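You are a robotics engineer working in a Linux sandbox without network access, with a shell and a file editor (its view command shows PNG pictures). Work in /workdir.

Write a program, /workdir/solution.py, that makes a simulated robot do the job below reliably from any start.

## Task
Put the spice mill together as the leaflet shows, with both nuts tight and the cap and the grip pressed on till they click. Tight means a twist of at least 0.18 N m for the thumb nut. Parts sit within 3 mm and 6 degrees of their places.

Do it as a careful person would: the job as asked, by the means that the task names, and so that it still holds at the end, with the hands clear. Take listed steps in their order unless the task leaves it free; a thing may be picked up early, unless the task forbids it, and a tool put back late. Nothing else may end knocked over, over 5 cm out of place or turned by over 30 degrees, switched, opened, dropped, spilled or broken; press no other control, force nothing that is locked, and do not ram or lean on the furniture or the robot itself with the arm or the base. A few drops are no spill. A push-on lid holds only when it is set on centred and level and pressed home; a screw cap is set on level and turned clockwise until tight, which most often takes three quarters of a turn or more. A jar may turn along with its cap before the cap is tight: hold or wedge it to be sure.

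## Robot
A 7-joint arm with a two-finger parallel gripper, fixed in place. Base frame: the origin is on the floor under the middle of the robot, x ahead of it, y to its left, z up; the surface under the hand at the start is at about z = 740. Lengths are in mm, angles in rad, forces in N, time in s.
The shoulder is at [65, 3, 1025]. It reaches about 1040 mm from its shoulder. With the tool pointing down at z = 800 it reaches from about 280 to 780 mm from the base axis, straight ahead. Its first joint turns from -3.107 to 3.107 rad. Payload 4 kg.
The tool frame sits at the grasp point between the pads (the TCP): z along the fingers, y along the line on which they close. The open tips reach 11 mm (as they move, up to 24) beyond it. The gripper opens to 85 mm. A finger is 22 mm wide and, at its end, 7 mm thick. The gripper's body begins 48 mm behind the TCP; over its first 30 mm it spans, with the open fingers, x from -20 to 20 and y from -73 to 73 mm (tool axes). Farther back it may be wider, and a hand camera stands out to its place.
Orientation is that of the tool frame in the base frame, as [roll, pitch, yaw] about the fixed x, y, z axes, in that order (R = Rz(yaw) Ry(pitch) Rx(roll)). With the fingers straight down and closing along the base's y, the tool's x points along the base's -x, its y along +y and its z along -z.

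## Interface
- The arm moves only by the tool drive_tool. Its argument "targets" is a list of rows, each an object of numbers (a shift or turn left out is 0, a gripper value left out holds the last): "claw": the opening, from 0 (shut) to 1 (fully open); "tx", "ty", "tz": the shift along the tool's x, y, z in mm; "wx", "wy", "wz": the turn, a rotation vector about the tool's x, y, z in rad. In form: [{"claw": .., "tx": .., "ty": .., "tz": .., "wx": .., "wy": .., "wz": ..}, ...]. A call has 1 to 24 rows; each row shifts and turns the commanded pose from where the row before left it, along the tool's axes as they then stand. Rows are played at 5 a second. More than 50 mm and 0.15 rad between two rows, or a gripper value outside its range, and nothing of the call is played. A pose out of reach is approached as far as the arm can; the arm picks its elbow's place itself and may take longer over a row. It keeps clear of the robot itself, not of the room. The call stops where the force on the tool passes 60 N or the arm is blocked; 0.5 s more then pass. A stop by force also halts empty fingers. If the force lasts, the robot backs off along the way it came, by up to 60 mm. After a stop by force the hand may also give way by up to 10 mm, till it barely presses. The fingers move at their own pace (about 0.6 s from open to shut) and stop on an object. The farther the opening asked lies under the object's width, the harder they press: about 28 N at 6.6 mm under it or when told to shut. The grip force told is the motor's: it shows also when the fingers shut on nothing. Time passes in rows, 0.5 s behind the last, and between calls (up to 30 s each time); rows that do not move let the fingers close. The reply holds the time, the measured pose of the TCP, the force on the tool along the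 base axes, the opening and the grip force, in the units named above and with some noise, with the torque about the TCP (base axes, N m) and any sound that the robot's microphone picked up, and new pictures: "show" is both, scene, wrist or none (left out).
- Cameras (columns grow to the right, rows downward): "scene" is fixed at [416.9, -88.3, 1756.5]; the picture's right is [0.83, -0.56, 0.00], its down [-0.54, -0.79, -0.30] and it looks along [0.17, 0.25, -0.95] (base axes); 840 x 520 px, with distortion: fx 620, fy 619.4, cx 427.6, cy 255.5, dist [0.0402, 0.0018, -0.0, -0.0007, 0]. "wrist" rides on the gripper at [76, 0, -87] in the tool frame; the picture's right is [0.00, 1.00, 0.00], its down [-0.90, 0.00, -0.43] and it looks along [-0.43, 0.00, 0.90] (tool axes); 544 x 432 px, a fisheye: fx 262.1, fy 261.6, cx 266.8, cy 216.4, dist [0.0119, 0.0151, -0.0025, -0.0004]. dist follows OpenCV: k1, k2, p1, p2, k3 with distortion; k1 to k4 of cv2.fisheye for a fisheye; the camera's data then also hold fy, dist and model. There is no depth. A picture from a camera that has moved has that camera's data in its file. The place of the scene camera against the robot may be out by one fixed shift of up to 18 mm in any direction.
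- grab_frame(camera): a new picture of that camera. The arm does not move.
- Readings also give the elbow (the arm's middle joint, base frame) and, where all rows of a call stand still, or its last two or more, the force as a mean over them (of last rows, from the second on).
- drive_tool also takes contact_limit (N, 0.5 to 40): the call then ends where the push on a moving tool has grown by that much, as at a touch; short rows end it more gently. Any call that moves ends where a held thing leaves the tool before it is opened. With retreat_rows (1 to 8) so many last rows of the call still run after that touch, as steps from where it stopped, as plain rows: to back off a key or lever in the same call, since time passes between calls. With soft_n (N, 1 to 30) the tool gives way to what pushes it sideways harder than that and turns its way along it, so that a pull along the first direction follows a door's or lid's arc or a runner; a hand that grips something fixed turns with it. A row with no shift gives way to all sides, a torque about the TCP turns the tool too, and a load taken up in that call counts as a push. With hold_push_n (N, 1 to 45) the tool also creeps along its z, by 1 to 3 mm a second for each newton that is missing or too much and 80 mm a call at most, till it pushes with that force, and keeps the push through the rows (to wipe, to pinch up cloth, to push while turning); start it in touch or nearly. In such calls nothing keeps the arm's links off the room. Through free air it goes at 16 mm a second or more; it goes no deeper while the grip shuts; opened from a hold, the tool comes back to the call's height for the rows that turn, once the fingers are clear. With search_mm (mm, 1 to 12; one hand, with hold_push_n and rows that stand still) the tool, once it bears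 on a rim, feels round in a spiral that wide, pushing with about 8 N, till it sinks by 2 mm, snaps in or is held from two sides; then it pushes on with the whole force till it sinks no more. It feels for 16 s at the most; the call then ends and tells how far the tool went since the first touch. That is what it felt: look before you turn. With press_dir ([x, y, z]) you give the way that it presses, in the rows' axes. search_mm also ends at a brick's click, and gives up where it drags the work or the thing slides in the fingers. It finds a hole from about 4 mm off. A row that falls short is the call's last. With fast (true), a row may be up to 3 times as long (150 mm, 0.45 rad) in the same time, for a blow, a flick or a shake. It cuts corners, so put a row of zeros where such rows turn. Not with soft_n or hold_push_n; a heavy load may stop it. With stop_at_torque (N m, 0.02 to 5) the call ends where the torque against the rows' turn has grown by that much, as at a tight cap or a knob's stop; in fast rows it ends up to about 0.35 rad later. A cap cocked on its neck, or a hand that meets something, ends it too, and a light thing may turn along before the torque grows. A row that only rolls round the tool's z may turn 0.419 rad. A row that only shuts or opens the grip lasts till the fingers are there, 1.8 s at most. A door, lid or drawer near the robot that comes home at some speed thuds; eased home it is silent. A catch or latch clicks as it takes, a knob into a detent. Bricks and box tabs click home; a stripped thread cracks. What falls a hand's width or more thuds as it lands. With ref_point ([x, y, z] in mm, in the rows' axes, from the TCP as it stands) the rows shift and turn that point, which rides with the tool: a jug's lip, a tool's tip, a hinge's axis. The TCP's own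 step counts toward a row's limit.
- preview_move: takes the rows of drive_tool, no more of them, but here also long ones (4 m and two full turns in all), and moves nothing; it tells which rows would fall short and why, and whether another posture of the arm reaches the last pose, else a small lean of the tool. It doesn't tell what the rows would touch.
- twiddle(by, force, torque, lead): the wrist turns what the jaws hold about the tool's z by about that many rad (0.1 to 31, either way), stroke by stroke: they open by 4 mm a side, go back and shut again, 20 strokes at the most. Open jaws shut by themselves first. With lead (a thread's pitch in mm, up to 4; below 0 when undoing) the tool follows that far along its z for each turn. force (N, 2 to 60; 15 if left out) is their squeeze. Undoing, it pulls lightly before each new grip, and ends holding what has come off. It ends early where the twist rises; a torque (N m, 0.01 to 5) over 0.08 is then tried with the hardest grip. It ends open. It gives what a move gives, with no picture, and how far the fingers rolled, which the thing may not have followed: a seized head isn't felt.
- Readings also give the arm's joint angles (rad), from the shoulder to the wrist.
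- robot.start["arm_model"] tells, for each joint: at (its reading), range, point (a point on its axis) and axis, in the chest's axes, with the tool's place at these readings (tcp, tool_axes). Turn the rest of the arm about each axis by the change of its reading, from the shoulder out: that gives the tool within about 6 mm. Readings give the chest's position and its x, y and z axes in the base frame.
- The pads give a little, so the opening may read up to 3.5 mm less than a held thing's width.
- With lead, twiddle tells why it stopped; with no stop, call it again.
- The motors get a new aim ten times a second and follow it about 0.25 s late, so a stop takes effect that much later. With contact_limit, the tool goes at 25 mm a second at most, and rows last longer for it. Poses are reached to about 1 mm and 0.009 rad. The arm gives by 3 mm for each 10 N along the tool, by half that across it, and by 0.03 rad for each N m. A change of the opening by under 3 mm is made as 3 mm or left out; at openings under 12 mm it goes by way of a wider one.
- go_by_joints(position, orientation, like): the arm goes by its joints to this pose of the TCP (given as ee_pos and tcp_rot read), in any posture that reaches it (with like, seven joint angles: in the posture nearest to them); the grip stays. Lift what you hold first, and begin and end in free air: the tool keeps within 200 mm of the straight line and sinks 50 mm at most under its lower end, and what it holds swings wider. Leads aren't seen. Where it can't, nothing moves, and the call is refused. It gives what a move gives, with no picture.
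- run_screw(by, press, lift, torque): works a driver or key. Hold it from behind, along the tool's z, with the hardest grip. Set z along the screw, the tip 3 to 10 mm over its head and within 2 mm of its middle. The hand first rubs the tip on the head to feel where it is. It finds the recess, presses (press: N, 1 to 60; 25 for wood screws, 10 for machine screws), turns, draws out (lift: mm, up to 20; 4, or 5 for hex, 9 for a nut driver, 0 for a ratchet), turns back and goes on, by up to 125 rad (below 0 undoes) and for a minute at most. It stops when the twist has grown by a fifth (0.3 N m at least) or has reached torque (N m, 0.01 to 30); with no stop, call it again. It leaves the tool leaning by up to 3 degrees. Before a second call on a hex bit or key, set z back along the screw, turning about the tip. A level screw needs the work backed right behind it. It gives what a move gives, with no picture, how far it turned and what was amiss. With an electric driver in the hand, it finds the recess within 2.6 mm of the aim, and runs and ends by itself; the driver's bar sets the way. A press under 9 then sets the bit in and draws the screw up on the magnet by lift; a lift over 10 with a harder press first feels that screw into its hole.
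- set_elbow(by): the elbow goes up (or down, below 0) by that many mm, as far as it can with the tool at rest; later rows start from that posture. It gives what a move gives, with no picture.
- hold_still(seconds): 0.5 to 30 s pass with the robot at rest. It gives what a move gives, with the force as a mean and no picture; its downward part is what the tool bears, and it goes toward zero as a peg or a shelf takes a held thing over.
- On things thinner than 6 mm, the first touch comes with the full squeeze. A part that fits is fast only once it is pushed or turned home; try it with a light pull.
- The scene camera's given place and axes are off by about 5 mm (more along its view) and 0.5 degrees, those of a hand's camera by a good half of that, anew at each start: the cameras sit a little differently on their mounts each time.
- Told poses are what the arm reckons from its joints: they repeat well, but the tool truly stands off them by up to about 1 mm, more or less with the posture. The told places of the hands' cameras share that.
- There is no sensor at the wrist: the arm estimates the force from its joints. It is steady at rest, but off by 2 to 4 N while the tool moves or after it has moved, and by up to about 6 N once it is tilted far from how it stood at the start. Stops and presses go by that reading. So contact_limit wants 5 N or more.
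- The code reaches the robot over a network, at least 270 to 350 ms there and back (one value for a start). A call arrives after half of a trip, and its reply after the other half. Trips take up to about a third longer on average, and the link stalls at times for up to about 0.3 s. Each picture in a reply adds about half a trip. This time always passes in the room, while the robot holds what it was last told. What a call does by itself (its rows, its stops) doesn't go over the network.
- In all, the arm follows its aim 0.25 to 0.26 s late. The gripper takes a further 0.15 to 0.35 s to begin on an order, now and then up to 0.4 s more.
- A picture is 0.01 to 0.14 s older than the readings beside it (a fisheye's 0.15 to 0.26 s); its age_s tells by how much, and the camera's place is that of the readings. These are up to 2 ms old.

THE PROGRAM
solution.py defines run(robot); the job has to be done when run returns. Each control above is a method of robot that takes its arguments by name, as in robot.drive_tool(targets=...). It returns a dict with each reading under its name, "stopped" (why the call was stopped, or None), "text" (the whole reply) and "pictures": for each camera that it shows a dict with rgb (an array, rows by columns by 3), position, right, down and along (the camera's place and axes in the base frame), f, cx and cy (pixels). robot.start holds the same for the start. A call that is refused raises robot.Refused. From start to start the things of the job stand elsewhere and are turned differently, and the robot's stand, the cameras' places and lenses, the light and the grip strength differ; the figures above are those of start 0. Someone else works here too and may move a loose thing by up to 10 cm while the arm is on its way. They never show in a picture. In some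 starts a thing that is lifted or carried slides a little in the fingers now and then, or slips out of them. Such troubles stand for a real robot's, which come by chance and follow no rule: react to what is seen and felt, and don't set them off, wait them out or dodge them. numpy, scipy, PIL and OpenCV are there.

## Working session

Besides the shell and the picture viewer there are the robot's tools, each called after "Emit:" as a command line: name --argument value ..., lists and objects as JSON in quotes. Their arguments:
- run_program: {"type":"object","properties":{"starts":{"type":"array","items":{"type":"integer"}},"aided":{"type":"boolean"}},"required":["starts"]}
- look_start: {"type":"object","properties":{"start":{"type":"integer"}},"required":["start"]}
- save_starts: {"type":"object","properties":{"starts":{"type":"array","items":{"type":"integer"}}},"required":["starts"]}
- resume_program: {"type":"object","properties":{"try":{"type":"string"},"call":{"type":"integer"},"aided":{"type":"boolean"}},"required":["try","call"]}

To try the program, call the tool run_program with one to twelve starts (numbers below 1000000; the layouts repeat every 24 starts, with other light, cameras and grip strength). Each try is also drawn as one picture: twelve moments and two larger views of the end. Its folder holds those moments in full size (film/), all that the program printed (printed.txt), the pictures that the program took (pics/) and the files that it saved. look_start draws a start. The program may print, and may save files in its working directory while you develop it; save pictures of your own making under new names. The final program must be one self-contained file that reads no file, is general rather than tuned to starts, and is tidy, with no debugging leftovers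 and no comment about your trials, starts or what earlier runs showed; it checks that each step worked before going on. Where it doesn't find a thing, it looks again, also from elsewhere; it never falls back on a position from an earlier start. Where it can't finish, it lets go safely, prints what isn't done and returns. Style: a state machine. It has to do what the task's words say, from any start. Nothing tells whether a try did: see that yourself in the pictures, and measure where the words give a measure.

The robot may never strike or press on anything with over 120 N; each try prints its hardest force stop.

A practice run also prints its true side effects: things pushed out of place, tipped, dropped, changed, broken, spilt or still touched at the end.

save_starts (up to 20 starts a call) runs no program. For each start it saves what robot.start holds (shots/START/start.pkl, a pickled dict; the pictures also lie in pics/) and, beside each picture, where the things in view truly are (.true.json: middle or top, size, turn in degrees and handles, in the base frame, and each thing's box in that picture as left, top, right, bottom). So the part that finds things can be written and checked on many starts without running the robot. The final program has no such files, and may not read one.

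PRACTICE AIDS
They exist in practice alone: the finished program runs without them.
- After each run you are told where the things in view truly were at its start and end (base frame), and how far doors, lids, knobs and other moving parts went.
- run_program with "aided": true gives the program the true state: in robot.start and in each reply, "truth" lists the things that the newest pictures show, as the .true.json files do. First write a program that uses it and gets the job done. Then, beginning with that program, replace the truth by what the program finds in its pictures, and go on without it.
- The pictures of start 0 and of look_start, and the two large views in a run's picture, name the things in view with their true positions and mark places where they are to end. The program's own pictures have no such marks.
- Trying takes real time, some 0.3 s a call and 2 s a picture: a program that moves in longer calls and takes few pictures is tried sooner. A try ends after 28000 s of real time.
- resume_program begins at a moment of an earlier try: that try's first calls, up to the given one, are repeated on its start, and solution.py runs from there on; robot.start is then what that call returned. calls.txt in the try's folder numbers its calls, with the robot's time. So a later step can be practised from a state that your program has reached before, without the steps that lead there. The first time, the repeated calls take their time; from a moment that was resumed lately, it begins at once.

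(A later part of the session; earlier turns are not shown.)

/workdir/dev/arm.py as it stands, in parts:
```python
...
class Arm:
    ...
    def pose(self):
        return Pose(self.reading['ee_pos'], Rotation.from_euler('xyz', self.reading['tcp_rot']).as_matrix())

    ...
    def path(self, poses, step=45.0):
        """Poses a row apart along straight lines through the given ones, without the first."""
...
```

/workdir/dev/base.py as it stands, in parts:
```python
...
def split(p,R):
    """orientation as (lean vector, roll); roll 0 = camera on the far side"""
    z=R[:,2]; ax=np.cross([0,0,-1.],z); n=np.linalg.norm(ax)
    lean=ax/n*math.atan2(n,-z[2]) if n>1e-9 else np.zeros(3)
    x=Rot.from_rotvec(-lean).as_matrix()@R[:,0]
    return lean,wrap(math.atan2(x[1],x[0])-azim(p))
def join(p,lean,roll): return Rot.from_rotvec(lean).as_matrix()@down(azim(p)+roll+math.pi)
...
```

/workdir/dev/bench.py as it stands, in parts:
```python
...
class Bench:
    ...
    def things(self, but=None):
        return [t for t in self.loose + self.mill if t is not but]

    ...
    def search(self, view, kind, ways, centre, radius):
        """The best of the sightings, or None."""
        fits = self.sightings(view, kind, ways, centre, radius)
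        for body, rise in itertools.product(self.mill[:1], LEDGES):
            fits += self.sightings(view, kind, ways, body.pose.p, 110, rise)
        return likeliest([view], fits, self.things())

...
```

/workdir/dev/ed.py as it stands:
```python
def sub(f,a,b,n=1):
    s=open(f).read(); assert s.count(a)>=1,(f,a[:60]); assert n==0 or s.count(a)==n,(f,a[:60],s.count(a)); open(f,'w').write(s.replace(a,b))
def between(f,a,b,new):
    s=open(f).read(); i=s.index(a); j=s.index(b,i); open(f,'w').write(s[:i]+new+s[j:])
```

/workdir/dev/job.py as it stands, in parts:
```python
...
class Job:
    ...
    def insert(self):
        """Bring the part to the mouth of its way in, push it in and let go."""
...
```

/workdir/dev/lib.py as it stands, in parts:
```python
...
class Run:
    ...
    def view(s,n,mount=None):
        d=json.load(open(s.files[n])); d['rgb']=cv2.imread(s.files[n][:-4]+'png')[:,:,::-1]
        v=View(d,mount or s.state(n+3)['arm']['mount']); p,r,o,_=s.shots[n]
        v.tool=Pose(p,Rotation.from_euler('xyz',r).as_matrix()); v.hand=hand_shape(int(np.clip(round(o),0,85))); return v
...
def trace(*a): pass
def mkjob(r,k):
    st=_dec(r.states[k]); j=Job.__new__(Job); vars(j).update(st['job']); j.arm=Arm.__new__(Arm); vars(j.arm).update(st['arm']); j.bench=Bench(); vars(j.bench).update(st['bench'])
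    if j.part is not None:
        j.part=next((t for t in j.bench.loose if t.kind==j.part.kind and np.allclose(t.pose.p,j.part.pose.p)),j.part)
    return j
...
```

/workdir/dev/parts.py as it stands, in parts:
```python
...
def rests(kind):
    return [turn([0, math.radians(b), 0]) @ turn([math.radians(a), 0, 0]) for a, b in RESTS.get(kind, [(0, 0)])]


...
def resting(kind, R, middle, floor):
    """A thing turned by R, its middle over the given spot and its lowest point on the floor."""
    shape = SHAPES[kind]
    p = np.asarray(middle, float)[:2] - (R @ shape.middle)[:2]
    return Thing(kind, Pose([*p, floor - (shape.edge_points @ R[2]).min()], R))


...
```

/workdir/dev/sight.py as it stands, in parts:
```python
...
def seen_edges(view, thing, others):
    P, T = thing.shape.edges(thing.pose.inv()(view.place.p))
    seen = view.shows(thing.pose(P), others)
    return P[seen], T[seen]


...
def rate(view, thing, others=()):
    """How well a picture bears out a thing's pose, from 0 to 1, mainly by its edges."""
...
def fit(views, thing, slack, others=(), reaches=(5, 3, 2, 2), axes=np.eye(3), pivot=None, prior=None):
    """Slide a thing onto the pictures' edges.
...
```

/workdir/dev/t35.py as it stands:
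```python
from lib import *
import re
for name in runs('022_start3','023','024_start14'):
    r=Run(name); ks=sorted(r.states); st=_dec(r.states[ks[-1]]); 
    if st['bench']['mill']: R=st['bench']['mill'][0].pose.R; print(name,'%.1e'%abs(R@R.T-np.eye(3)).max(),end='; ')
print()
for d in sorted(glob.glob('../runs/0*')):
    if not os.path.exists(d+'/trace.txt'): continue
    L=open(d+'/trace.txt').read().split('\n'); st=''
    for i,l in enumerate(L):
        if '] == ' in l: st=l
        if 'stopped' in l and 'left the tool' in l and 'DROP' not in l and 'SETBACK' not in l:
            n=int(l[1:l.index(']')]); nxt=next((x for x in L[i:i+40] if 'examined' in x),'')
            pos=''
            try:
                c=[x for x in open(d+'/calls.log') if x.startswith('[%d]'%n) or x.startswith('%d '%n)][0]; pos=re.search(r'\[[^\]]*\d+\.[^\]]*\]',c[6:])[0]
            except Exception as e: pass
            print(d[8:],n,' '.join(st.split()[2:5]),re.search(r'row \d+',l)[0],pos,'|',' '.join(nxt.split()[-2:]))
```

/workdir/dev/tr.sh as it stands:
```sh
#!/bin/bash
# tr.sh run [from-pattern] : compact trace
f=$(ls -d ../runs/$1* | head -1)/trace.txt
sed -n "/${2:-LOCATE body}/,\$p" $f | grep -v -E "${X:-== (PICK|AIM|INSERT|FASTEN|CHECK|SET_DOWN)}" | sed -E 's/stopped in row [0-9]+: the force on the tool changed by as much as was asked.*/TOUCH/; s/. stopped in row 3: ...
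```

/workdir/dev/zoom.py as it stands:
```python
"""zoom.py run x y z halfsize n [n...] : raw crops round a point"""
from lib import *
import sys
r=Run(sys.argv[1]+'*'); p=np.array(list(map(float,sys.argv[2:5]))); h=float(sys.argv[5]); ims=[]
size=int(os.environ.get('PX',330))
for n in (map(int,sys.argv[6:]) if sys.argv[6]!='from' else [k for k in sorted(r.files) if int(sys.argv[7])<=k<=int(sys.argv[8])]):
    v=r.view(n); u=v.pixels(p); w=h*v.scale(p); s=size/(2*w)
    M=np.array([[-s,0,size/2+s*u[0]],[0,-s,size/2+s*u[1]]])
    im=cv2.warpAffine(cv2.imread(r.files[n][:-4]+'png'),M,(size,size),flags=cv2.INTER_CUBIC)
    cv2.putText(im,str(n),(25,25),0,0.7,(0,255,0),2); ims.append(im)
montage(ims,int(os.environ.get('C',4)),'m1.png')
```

```bash
cd /workdir/dev; sed -i 's/st=_dec(r.states\[ks\[-1\]\])/st=r.state(9999)/' t35.py; python - <<'E'
from ed import *
sub('t35.py',"""pos=re.search(r'\\[[^\\]]*\\d+\\.[^\\]]*\\]',c[6:])[0]""","""pos=re.search(r'ee_pos: (\\[[^\\]]*\\])',c)[1]""")
E
python t35.py
```

```text
022_start34 6.2e-05; 022_start35 8.8e-05; 022_start36 2.7e-04; 022_start39 2.0e-04; 023_start213 7.3e-15; 023_start214 1.8e-04; 023_start215 4.3e-05; 023_start216 1.7e-04; 023_start217 6.5e-10; 023_start218 2.6e-04; 023_start219 1.8e-04; 023_start220 2.6e-04; 024_start14 5.1e+00; 
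012_start3 27 AIM spice catcher row 1  | 
013_start9 106 PICK first thumb row 3  | 
013_start9 115 PICK first thumb row 3  | 
015_start9 92 AIM hopper t=275 row 10 [423.5, -497.0, 818.8] | 
019_start38 131 AIM second thumb row 7 [563.8, 274.2, 798.7] | 0.90 0.69
019_start38 195 PICK crank arm row 3 [570.3, -137.4, 797.6] | 0.46 0.67
019_start38 259 SET_DOWN crank grip row 8 [434.9, -351.3, 794.8] | 90.08 0.60
022_start35 186 SET_DOWN crank arm row 8 [455.1, -541.0, 805.3] | 1.75 0.68
023_start213 30 INSERT spice catcher row 2 [324.5, 292.3, 788.5] | 84.64 0.44
023_start215 126 AIM second thumb row 6 [564.0, 227.6, 799.1] | 0.57 0.74
024_start14 139 AIM first thumb row 6 [547.0, 227.7, 800.5] | 0.63 0.70
024_start14 167 AIM first thumb row 7 [518.5, 137.6, 867.8] | 0.75 0.73
024_start14 227 PICK second thumb row 3 [462.2, -64.2, 795.2] | 178.28 0.46
```

```bash
cd /workdir/dev; X='search [a-z]+ (\(|None)|leg |== (PICK|AIM|INSERT|CHECK|SET_DOWN|RECOVER|LOCATE|SURVEY)|stopped: |mill |pull' W=150 ./tr.sh 024_start14 "LOCATE second" | awk -F'[][]' '$2<380' | head -70; grep -E '^\[(127)\]' ../runs/024_start1/calls.log | cut -c1-900;  grep -E '^\[(557|560)\]' ../runs/024_start14/calls.log | cut -c1-900
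```

```text
[199] close [335.42 163.6 747.23] [-0.35 0.68 -0.01] -5.95 0.00 0.49
[199] grasp [335.42 163.6 766.43] ([-0. -0. 0.], -0.12) 43.30 False ([-0. -0. 0.], 0.11)
[206] closed [0.06 -0. -0.53] 25.50 29.80 (0.60, -0.80, 0.00)
[208] load [-0.13 0.12 0.54] [0. 0.08 -0. ] 0.55
[208] SETBACK it has shifted in the fingers 
[210] load [-0.38 0.4 0.24] [0. -0. -0.] 0.60
[210] SETBACK it has shifted in the fingers 
[212] DROP nut SET_DOWN [491. -83. 794.] [121. -82. 55.]
[212] SETBACK DROP the held thing left the tool 
[216] TRUTH [([462.0, -64.0, 747.0], 0), ([561.0, 111.0, 843.0], 0)]
[216] == EXAMINE second thumb nut t=892 cpu=166 mb=519
[219] examined 3 [462.4 -65.05 747.94] [-0.62 0.37 0.67] 19.53 2.09 0.64
[219] grasp [462.47 -64.42 767.3 ] ([-0.03 0.01 0. ], -0.02) 43.30 False ([-0. 0.02 0. ], 0.11)
[226] closed [-0.42 0. -0.19] 23.90 29.30 (-0.20, 0.10, -0.20)
[227] SETBACK stopped in row 3: the held thing left the tool; the commanded pose is now the measured one 
[231] TRUTH [([482.0, -99.0, 747.0], 180), ([561.0, 111.0, 843.0], 0)]
[231] == EXAMINE second thumb nut t=939 cpu=176 mb=519
[234] examined 3 [482.92 -99.31 748.18] [-0.72 -0.28 0.93] 19.20 178.28 0.46
[234] grasp [472.1 -106.1 765.93] ([0.46 -0.71 0. ], 0.86) 43.30 True ([0.7 0.11 0. ], -1.10)
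[241] closed [-0.24 -0. 0.12] 23.90 30.00 (-0.30, -0.20, 2.40)
[243] load [-0.44 -0.26 -0.39] [0. -0. 0.] 0.46
[245] down -5.76 (1.60, 1.70, 2.60)
[247] TRUTH [([471.0, -112.0, 752.0], 90), ([561.0, 111.0, 843.0], 0)]
[247] == EXAMINE second thumb nut t=993 cpu=179 mb=519
[250] examined 3 [471.51 -112.59 752.24] [1.02 -0.21 -0.41] -173.53 89.34 0.53
[250] grasp [471.21 -110.36 769.21] ([0. 0. 0.], -1.17) 43.30 True ([0. 0. 0.], 1.15)
[254] closed [-0.25 -0. -0.21] 23.90 29.70 (2.30, -0.90, 2.50)
[256] load [-0.13 0.68 -0.7 ] [0. 0. -0.] 0.46
[258] down 0.66 (-1.10, -1.00, 1.70)
[260] TRUTH [([458.0, -151.0, 752.0], 90), ([561.0, 111.0, 843.0], 0)]
[260] == EXAMINE second thumb nut t=1035 cpu=184 mb=519
[263] examined 3 [459.25 -150.82 752.1 ] [-0.13 -0.5 -0.58] 136.92 91.03 0.52
[263] grasp [457.64 -152.38 769.01] ([0. 0. 0.], 1.13) 43.30 True ([0. 0. 0.], 1.15)
[267] closed [-0.75 -0. 0.09] 23.90 29.40 (1.10, -0.30, -1.30)
[269] load [-0.06 0.45 -0.48] [0. -0. -0.] 0.44
[271] down -0.10 (0.30, -0.20, 0.30)
[273] TRUTH [([471.0, -164.0, 752.0], 90), ([561.0, 111.0, 843.0], 0)]
[273] == EXAMINE second thumb nut t=1073 cpu=187 mb=519
[276] examined 3 [472.19 -164.74 752.67] [0.62 -0.88 -0.11] -45.70 88.69 0.52
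[276] grasp [470.54 -166.27 769.67] ([0. 0. 0.], 1.13) 43.30 True ([0. 0. 0.], -1.15)
[280] closed [0.39 -0. 0.33] 23.90 29.90 (-0.40, -1.40, 1.80)
[282] load [-0.14 0.14 -0.66] [0. -0. 0.] 0.45
[284] down 0.23 (0.10, 0.70, 1.60)
[286] TRUTH [([460.0, -177.0, 752.0], 90), ([561.0, 111.0, 843.0], 0)]
[286] == EXAMINE second thumb nut t=1114 cpu=190 mb=519
[289] examined 3 [460.97 -177.17 752.25] [0.89 -0.1 -0.45] -178.98 89.56 0.54
[289] grasp [460.96 -174.92 769.22] ([0. 0. 0.], -1.15) 43.30 True ([0. 0. 0.], -1.15)
[293] closed [-0.48 0. 0.08] 23.90 29.60 (0.20, 0.20, 0.40)
[295] load [-0.14 -0.17 -0.81] [-0. -0. 0.] 0.45
[297] down 0.10 (0.40, 0.10, 2.40)
[299] TRUTH [([448.0, -189.0, 752.0], 90), ([561.0, 111.0, 843.0], 0)]
[299] == EXAMINE second thumb nut t=1152 cpu=194 mb=519
[302] examined 3 [448.97 -189.9 752.68] [0.82 -0.3 0.02] -5.19 90.69 0.51
[302] grasp [449.13 -187.66 769.61] ([0. 0. 0.], -1.19) 43.30 True ([0. 0. 0.], 1.15)
[306] closed [-0.17 -0. -0.21] 23.90 29.60 (1.70, 0.20, 0.30)
[308] load [-0.23 0.4 -0.87] [0. -0. -0.] 0.47
[310] down 0.53 (0.20, -0.90, 0.90)
[312] TRUTH [([436.0, -203.0, 752.0], 90), ([561.0, 111.0, 843.0], 0)]
[312] == EXAMINE second thumb nut t=1195 cpu=198 mb=519
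[315] examined 3 [436.8 -203.22 752.67] [0.47 -0.53 -0.06] 128.62 88.88 0.50
[315] grasp [435. -204.58 769.66] ([0. 0. 0.], 1.14) 43.30 True ([0. 0. 0.], 1.15)
[319] closed [-0.15 -0. -0.06] 23.90 30.00 (-0.20, -1.50, 1.70)
[321] load [-0.14 -0. -0.54] [-0. -0. 0.] 0.46
[323] down 0.72 (-0.80, 0.60, 1.70)
[325] TRUTH [([425.0, -216.0, 752.0], 90), ([561.0, 111.0, 843.0], 0)]
[325] == EXAMINE second thumb nut t=1233 cpu=201 mb=519
[328] examined 3 [425.81 -216.56 752.72] [0.81 -1.45 0.03] -60.52 90.88 0.49
[328] grasp [423.94 -217.81 769.63] ([0. 0. 0.], 1.13) 43.30 True ([0. 0. 0.], 1.15)
[332] closed [-0.47 0. 0.47] 23.90 29.40 (-1.30, -1.90, 1.50)
[334] load [0.03 0.3 -0.06] [0. -0. -0.] 0.42
[127] drive_tool {'show': 'wrist'} 15 -> time_s: 473.3 | ee_pos: [450.8, 223.3, 831.9] | tcp_rot: [-3.138, -0.003, 1.583] | ft_force: [-0.3, -0.7, 1.3] | moment: [0.13, -0.17, -0.03] | opening: 85.2 | grip_force: 0.1 | joint angles: [-0.093, 1.662, -2.037, 1.775, -1.576, -2.042, 3.063] | elbow: [475.9, -53.1, 992.0] | out of reach, approached as far as the arm can: row 10 (row 10: joint 6, 7 at its end (1 is at the shoulder); short by 1.0 mm and 0.14 rad) | joints allow a turn about the tool's z of: [6.109, 0.0] | chest position: [0.1, 0.1, 1024.7] | chest axes: [[1.0, 0.0, 0.0], [0.0, 1.0, 0.0], [0.0, 0.0, 1.0]]
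[557] drive_tool {} 24 -> time_s: 2110.6 | ee_pos: [518.2, 157.7, 1066.8] | tcp_rot: [2.904, 0.384, 0.201] | ft_force: [-1.2, 0.5, -1.1] | moment: [-0.1, -0.19, 0.06] | opening: 85.1 | grip_force: 0.0 | joint angles: [0.464, 0.775, 0.119, 0.731, 0.103, 2.051, -0.087] | elbow: [326.1, 127.1, 1324.8] | out of reach, approached as far as the arm can: row 6 (row 6: joint 6 at its end (1 is at the shoulder); short by 5.0 mm and 0.0 rad) | joints allow a turn about the tool's z of: [3.142, -3.142] | chest position: [-0.0, 0.1, 1025.0] | chest axes: [[1.0, 0.0, 0.0], [0.0, 1.0, 0.0], [0.0, 0.0, 1.0]]
[560] drive_tool {'show': 'wrist'} 22 -> time_s: 2114.1 | ee_pos: [518.2, 158.2, 1071.5] | tcp_rot: [2.904, 0.375, 0.202] | ft_force: [-0.5, -0.2, -0.2] | moment: [0.19, -0.22, -0.15] | opening: 85.1 | grip_force: 0.0 | joint angles: [0.503, 0.77, 0.227, 0.728, 0.045, 2.053, -0.049] | elbow: [320.0, 137.1, 1326.0] | out of reach, approached as far as the arm can: row 1 (row 1: joint 6 at its end (1 is at the shoulder); short by 8.0 mm and 0.0 rad) | joints allow a turn about the tool's z of: [3.142, -3.142] | chest position: [-0.0, 0.1, 1025.0] | chest axes: [[1.0, 0.0, 0.0], [0.0, 1.0, 0.0], [0.0, 0.0, 1.0]]
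```

```bash
cd /workdir/dev; cat t27.py; cat o1.txt | head -40
```

```text
from lib import *
import sys
rng=np.random.default_rng(int(sys.argv[1])); fails=collections.Counter(); n=collections.Counter(); T=collections.defaultdict(list)
names=['019_start38','019_start41','019_start36','015_start6','015_start1']
t00=time.time()
while time.time()-t00<float(sys.argv[2]):
    r=Run(names[rng.integers(len(names))]); ks=[k for k in r.states if k[1]=='LOCATE']
    j=mkjob(r,ks[rng.integers(len(ks))]); b=j.bench
    p=next((t for t in b.loose if t.kind==j.step.kind),None)
    if p is None or p.kind=='spindle': continue
    c=p.middle+level(rng.uniform(0,7))*rng.uniform(0,100)
    R=turn(UP*rng.uniform(0,7))@(p.pose.R if rng.random()<0.3 else rests(p.kind)[rng.integers(len(rests(p.kind)))])
    q=resting(p.kind,R,c,b.floor_at(c)); oth=b.points(but=p)
    if np.ptp(b.floor_at(q.points))>0: continue
    from scipy.spatial import cKDTree
    gap=cKDTree(oth[:,:2]).query(q.points[:,:2])[0].min()
    if gap<3 or any(q.overlaps(o) for o in b.things(but=p)): continue
    b.forget(p); b.loose.insert(0,q); n[q.kind]+=1; t0=time.time()
    try: pl,st=j.choose_plan(q)
    except Setback:
        fails[q.kind]+=1; print('FAIL',q.kind,q.middle,'r=%.0f'%np.linalg.norm((q.middle-j.arm.shoulder)[:2]),'tilt %.0f gap %.0f'%(math.degrees(q.pose.tilt),gap),'%.0fs'%(time.time()-t0),flush=True)
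    T[q.kind].append(time.time()-t0)
print(n,fails,{k:round(max(v)) for k,v in T.items()})
FAIL arm [ 425.49 -358.93  750.9 ] r=512 tilt 90 gap 58 1s
FAIL arm [591.95 324.12 755.5 ] r=623 tilt 90 gap 7 2s
FAIL cover [652.53 359.37 749.6 ] r=693 tilt 180 gap 31 0s
FAIL cover [ 567.05 -137.67  749.6 ] r=525 tilt 180 gap 7 0s
FAIL arm [596.92 293.5  755.5 ] r=612 tilt 90 gap 20 0s
FAIL cap [773.18 274.55 753.54] r=764 tilt 90 gap 11 1s
FAIL cover [ 662.39 -206.39  749.6 ] r=637 tilt 180 gap 22 0s
FAIL cover [ 622.83 -186.78  749.6 ] r=593 tilt 180 gap 20 0s
FAIL arm [ 591.73 -166.68  755.5 ] r=557 tilt 90 gap 16 1s
FAIL arm [656.   306.81 755.5 ] r=670 tilt 90 gap 36 0s
FAIL grip [ 383.38 -226.41  756.85] r=395 tilt 180 gap 136 3s
FAIL cover [ 560.86 -146.58  749.6 ] r=522 tilt 180 gap 12 0s
FAIL cap [768.12 210.91 748.5 ] r=739 tilt 180 gap 6 1s
FAIL drawer [659.19 306.9  761.6 ] r=673 tilt 180 gap 4 0s
FAIL arm [ 389.08 -397.09  750.9 ] r=516 tilt 90 gap 130 1s
FAIL cap [ 670.28 -312.71  753.54] r=686 tilt 90 gap 8 1s
FAIL nut [660.74 429.65 747.25] r=738 tilt 180 gap 3 1s
FAIL arm [ 620.88 -176.1   755.5 ] r=588 tilt 90 gap 26 1s
FAIL deck [353.12 773.28 755.45] r=827 tilt 180 gap 4 0s
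FAIL arm [603.62 307.45 755.5 ] r=624 tilt 90 gap 20 1s
FAIL cap [ 644.31 -363.21  753.54] r=688 tilt 90 gap 12 1s
FAIL cap [814.16 203.04 748.94] r=781 tilt 90 gap 43 1s
FAIL arm [ 550.99 -491.28  750.9 ] r=695 tilt 90 gap 104 0s
FAIL arm [ 580.15 -264.52  755.5 ] r=583 tilt 90 gap 8 1s
FAIL cover [648.81 352.87 749.6 ] r=686 tilt 180 gap 28 0s
FAIL cover [ 593.11 -217.91  749.6 ] r=576 tilt 180 gap 33 0s
FAIL cover [ 645.24 -204.63  749.6 ] r=620 tilt 180 gap 20 0s
FAIL arm [591.85 327.19 755.5 ] r=624 tilt 90 gap 15 1s
FAIL cover [626.54 356.84 749.6 ] r=669 tilt 180 gap 17 0s
Counter({'grip': 108, 'nut': 76, 'collar': 50, 'cap': 49, 'arm': 41, 'cover': 39, 'body': 37, 'ring': 21, 'drawer': 9, 'hopper': 4, 'deck': 3}) Counter({'arm': 11, 'cover': 9, 'cap': 5, 'grip': 1, 'drawer': 1, 'nut': 1, 'deck': 1}) {'cover': 3, 'nut': 6, 'grip': 3, 'arm': 2, 'ring': 1, 'collar': 1, 'cap': 4, 'body': 0, 'hopper': 0, 'drawer': 1, 'deck': 0}
```

```bash
cd /workdir/dev; cat > t36.py <<'E'
import glob,re,collections,numpy as np,os
M=collections.defaultdict(list); L=collections.defaultdict(list); S=collections.Counter(); again=[]
for d in sorted(glob.glob('../runs/01[5-9]*')+glob.glob('../runs/02[0-3]*')):
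    if not os.path.exists(d+'/trace.txt'): continue
    st=''
    for l in open(d+'/trace.txt'):
        w=l.split()
        if len(w)>2 and w[1]=='==': st=(w[2],' '.join(w[3:w.index(next(x for x in w if x.startswith('t=')))]))
        elif len(w)>2 and w[1]=='mill' and w[2]=='again': again.append((d[8:],st,w[-1]))
        elif len(w)>2 and w[1]=='mill': M[st].append(float(w[-1]))
        elif len(w)>2 and w[1]=='load': L[st[1]].append(float(w[-1]))
        elif len(w)>2 and w[1]=='search' and w[2].startswith(('the','[','stop')): S[st[1]]+=1
for k,v in M.items(): print(k,len(v),np.round(np.sort(v)[:3],2),np.round(np.median(v),2))
for k,v in L.items(): print('load',k,len(v),np.round(np.sort(v)[:4],2),np.round(np.median(v),2))
print(S,again)
E
python t36.py
```

```text
Traceback (most recent call last):
  File "/workdir/dev/t36.py", line 11, in <module>
    elif len(w)>2 and w[1]=='load': L[st[1]].append(float(w[-1]))
                                                    ~~~~~^^^^^^^
ValueError: could not convert string to float: '0.31)'
```

```bash
cd /workdir/dev; sed -i "s/float(w\[-1\])/float(w[-1].strip('()'))/g" t36.py; python t36.py
```

```text
('AIM', 'spice catcher') 43 [0.16 0.18 0.2 ] 0.6
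('CHECK', 'spice catcher') 35 [0.2  0.57 0.63] 0.72
('AIM', 'deck') 34 [0.63 0.68 0.68] 0.74
('CHECK', 'deck') 34 [0.63 0.64 0.64] 0.72
('AIM', 'grinding ring') 33 [0.54 0.56 0.56] 0.67
('CHECK', 'grinding ring') 33 [0.51 0.63 0.64] 0.7
('AIM', 'spindle') 33 [0.67 0.69 0.69] 0.76
('CHECK', 'spindle') 33 [0.72 0.73 0.74] 0.8
('AIM', 'hopper') 32 [0.73 0.73 0.74] 0.84
('CHECK', 'hopper') 32 [0.56 0.6  0.69] 0.8
('AIM', 'first thumb nut') 59 [0.08 0.08 0.13] 0.79
('CHECK', 'first thumb nut') 27 [0.55 0.59 0.67] 0.83
('AIM', 'second thumb nut') 26 [0.7  0.78 0.79] 0.84
('CHECK', 'second thumb nut') 24 [0.67 0.68 0.69] 0.77
('AIM', 'hopper cover') 23 [0.66 0.69 0.73] 0.82
('CHECK', 'hopper cover') 23 [0.7  0.71 0.72] 0.77
('AIM', 'red collar') 23 [0.7  0.73 0.74] 0.86
('CHECK', 'red collar') 23 [0.71 0.73 0.73] 0.79
('AIM', 'crank arm') 23 [0.52 0.55 0.55] 0.68
('CHECK', 'crank arm') 23 [0.78 0.8  0.8 ] 0.9
('AIM', 'spindle cap') 23 [0.65 0.72 0.75] 0.89
('CHECK', 'spindle cap') 23 [0.67 0.71 0.73] 0.83
('AIM', 'crank grip') 22 [0.81 0.81 0.82] 0.86
('CHECK', 'crank grip') 22 [0.62 0.65 0.65] 0.82
('INSERT', 'first thumb nut') 23 [0.71 0.74 0.75] 0.81
('FINISH', 'crank grip') 5 [0.64 0.66 0.7 ] 0.7
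load body 45 [0.19 0.21 0.26 0.28] 0.54
load spice catcher 48 [0.11 0.14 0.14 0.18] 0.45
load deck 34 [0.1  0.17 0.18 0.21] 0.62
load grinding ring 42 [0.2  0.22 0.24 0.28] 0.52
load spindle 33 [0.2  0.22 0.28 0.29] 0.45
load hopper 32 [0.22 0.24 0.24 0.24] 0.59
load first thumb nut 100 [-0.01 -0.01  0.    0.01] 0.64
load second thumb nut 56 [0.07 0.09 0.1  0.1 ] 0.36
load hopper cover 23 [0.1  0.17 0.18 0.31] 0.69
load red collar 23 [-0.04 -0.01  0.08  0.08] 0.58
load crank arm 28 [0.42 0.44 0.5  0.5 ] 0.68
load spindle cap 23 [0.07 0.14 0.16 0.17] 0.77
load crank grip 50 [0.15 0.26 0.27 0.3 ] 0.68
Counter({'first thumb nut': 54, 'spindle': 19, 'spice catcher': 16, 'spindle cap': 10, 'deck': 4, 'crank arm': 4, 'hopper': 3, 'red collar': 2}) [('017_start13', ('AIM', 'first thumb nut'), '0.48'), ('017_start16', ('AIM', 'first thumb nut'), '0.19'), ('017_start16', ('AIM', 'first thumb nut'), '0.27'), ('017_start16', ('AIM', 'first thumb nut'), '0.39'), ('017_start17', ('AIM', 'spice catcher'), '0.24'), ('017_start17', ('AIM', 'spice catcher'), '0.52'), ('017_start17', ('AIM', 'spice catcher'), '0.32'), ('017_start17', ('AIM', 'spice catcher'), '0.51'), ('022_start43', ('CHECK', 'spice catcher'), '0.73')]
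```

```bash
cd /workdir/dev; sed -i "s#glob.glob('../runs/01\[5-9\]\*')+glob.glob('../runs/02\[0-3\]\*')#glob.glob('../runs/019*')+glob.glob('../runs/02[0-3]*')#" t36.py; python t36.py | grep -E '^load|Counter'; for d in ../runs/019* ../runs/02[0-3]*; do awk -v d=$(basename $d) '/== INSERT spice/{f=1} /== CHECK/{f=0} f&&/ in | search /{s=s" | "$2" "$3" "$4" "$5} END{if (s ~ /search/) print d, s}' $d/trace.txt; done | cut -c1-260;  W=160 X='leg |search [a-z]+ ' ./tr.sh 022_start43 "AIM spice" | head -14
```

```text
load body 23 [0.39 0.44 0.48 0.5 ] 0.62
load spice catcher 23 [0.33 0.37 0.38 0.39] 0.51
load deck 22 [0.17 0.18 0.26 0.36] 0.68
load grinding ring 30 [0.28 0.28 0.34 0.4 ] 0.51
load spindle 21 [0.29 0.29 0.31 0.37] 0.46
load hopper 21 [0.22 0.29 0.3  0.37] 0.6
load first thumb nut 20 [0.48 0.56 0.58 0.62] 0.72
load second thumb nut 27 [0.23 0.24 0.24 0.25] 0.7
load hopper cover 17 [0.31 0.6  0.6  0.65] 0.69
load red collar 17 [0.51 0.54 0.55 0.56] 0.58
load crank arm 20 [0.55 0.61 0.65 0.65] 0.7
load spindle cap 17 [0.17 0.63 0.72 0.73] 0.78
load crank grip 37 [0.53 0.56 0.57 0.59] 0.71
Counter({'spindle': 15, 'spindle cap': 5, 'crank arm': 4, 'deck': 3, 'hopper': 3, 'spice catcher': 1}) [('022_start43', ('CHECK', 'spice catcher'), '0.73')]
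022_start43  | in 1.58 [ 0.44 | search the tool went
[28] == AIM spice catcher t=119 cpu=34 mb=518
[30] load [-0.2 0.7 -0.51] [-0. 0.01 -0. ] 0.64
[30] mill [392.4 376.55 739.86] [-0.14 0.83 0.03] 0.15 0.60
[30] == INSERT spice catcher t=126 cpu=35 mb=518
[35] in 1.58 [0.44 -4.62 14.21] (-0.90, 0.20, 0.20) None
[38] lag [3.03 3.19 2.33] [0.01 -0. 0. ] (3.30, 0.20, -1.10) 436.32
[38] == CHECK spice catcher t=160 cpu=35 mb=518
[38] mill [391.74 376.98 739.91] [-0.65 0.43 0.05] 0.57 0.20
[38] mill again [393.82 379.81 739.8 ] 0.73
[38] check [-0.35 -1.2 13.7 ] 1.07 0.19 0.74 (0.74, 0.37, 0.16, 0.23, 0.20, 0.20)
[38] == LOCATE deck t=160 cpu=39 mb=518
[39] close [381.95 741.85 755.99] [-0.14 -1.54 0.32] -40.42 0.02 0.88
[39] == PICK deck t=168 cpu=39 mb=518
[39] grasp [417.4 706.51 766.85] ([0.23 -0.19 0. ], -0.24) 82 False ([0.23 -0.2 0. ], 0.10)
```

```bash
cd /workdir/dev; cat > t37.py <<'E'
from lib import *
def both(name,n,kind,p,floor):
    r=Run(name); j=mkjob(r,(n,'EXAMINE')); b=j.bench; V=[r.view(q) for q in sorted(r.files) if n<q<=n+4][:3]
    others=[t for t in b.things() if t.kind!=kind]
    for R in rests(kind)[:2]:
        t=resting(kind,R,p,floor)
        for sl in ((3,3,0.02,0.001,0.001,0.1),(3,3,5,0.1,0.1,0.1)):
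            f=fit(V,t,sl,others,(4,3,2,2)); print(name,n,round(f.pose.tilt,2),f.middle,round(f.match,2),[len(seen_edges(v,f,others)[0]) for v in V],[round(rate(v,f,others),2) for v in V])
both('024_start14',395,'cover',(426,49.7,0),740)
both('024_start14',414,'cover',(566.7,43,0),875.8)
both('024_start9',86,'ring',(316,-225,0),740)
both('024_start1',137,'ring',(502,199,0),740)
E
python t37.py; PX=300 C=6 python zoom.py 024_start14 426 50 748 45 396 397 398 399 400 2>/dev/null || PX=300 C=6 python zoom.py 024_start14 426 50 748 45 from 393 398; cp m1.png m2.png; PX=300 C=6 python zoom.py 024_start14 662 -156 752 45 from 1 380 2>/dev/null; python - <<'E'
import sys; sys.path.insert(0,'.')
from lib import *
r=Run('024_start14'); ks=[k for k in r.states if k[1]=='PICK' and 370<k[0]<381]; print(ks)
E
```

```text
024_start14 395 0.0 [425.97  49.64 745.  ] 0.33 [326, 319, 326] [0.32, 0.38, 0.3]
024_start14 395 0.0 [426.17  49.7  747.78] 0.55 [327, 319, 327] [0.6, 0.47, 0.59]
024_start14 395 3.14 [426.11  49.66 745.  ] 0.76 [213, 206, 213] [0.78, 0.69, 0.8]
024_start14 395 3.14 [426.17  49.67 745.46] 0.78 [214, 206, 213] [0.8, 0.68, 0.85]
024_start14 414 0.0 [566.63  42.73 880.8 ] 0.23 [308, 311, 307] [0.21, 0.18, 0.29]
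024_start14 414 0.01 [566.74  43.3  883.75] 0.45 [305, 309, 309] [0.55, 0.33, 0.47]
024_start14 414 3.14 [566.6   43.32 880.8 ] 0.59 [192, 197, 195] [0.72, 0.44, 0.62]
024_start14 414 3.13 [566.68  43.27 881.31] 0.61 [192, 196, 195] [0.72, 0.47, 0.64]
024_start9 86 0.0 [ 315.53 -225.47  750.  ] 0.28 [274, 274, 274] [0.27, 0.31, 0.28]
024_start9 86 0.01 [ 315.72 -225.5   751.11] 0.31 [274, 274, 275] [0.32, 0.32, 0.29]
024_start9 86 3.14 [ 315.75 -225.18  750.  ] 0.39 [411, 410, 410] [0.36, 0.4, 0.41]
024_start9 86 3.12 [ 315.76 -225.21  750.94] 0.42 [412, 412, 411] [0.41, 0.44, 0.41]
024_start1 137 0.0 [501.72 199.05 750.  ] 0.66 [274, 274, 275] [0.67, 0.75, 0.54]
024_start1 137 0.01 [501.93 199.13 750.73] 0.7 [275, 275, 275] [0.7, 0.75, 0.66]
024_start1 137 3.14 [501.69 198.98 750.  ] 0.27 [412, 412, 412] [0.28, 0.3, 0.23]
024_start1 137 3.13 [501.94 199.03 751.18] 0.31 [411, 412, 411] [0.31, 0.31, 0.32]
[(374, 'PICK')]
```

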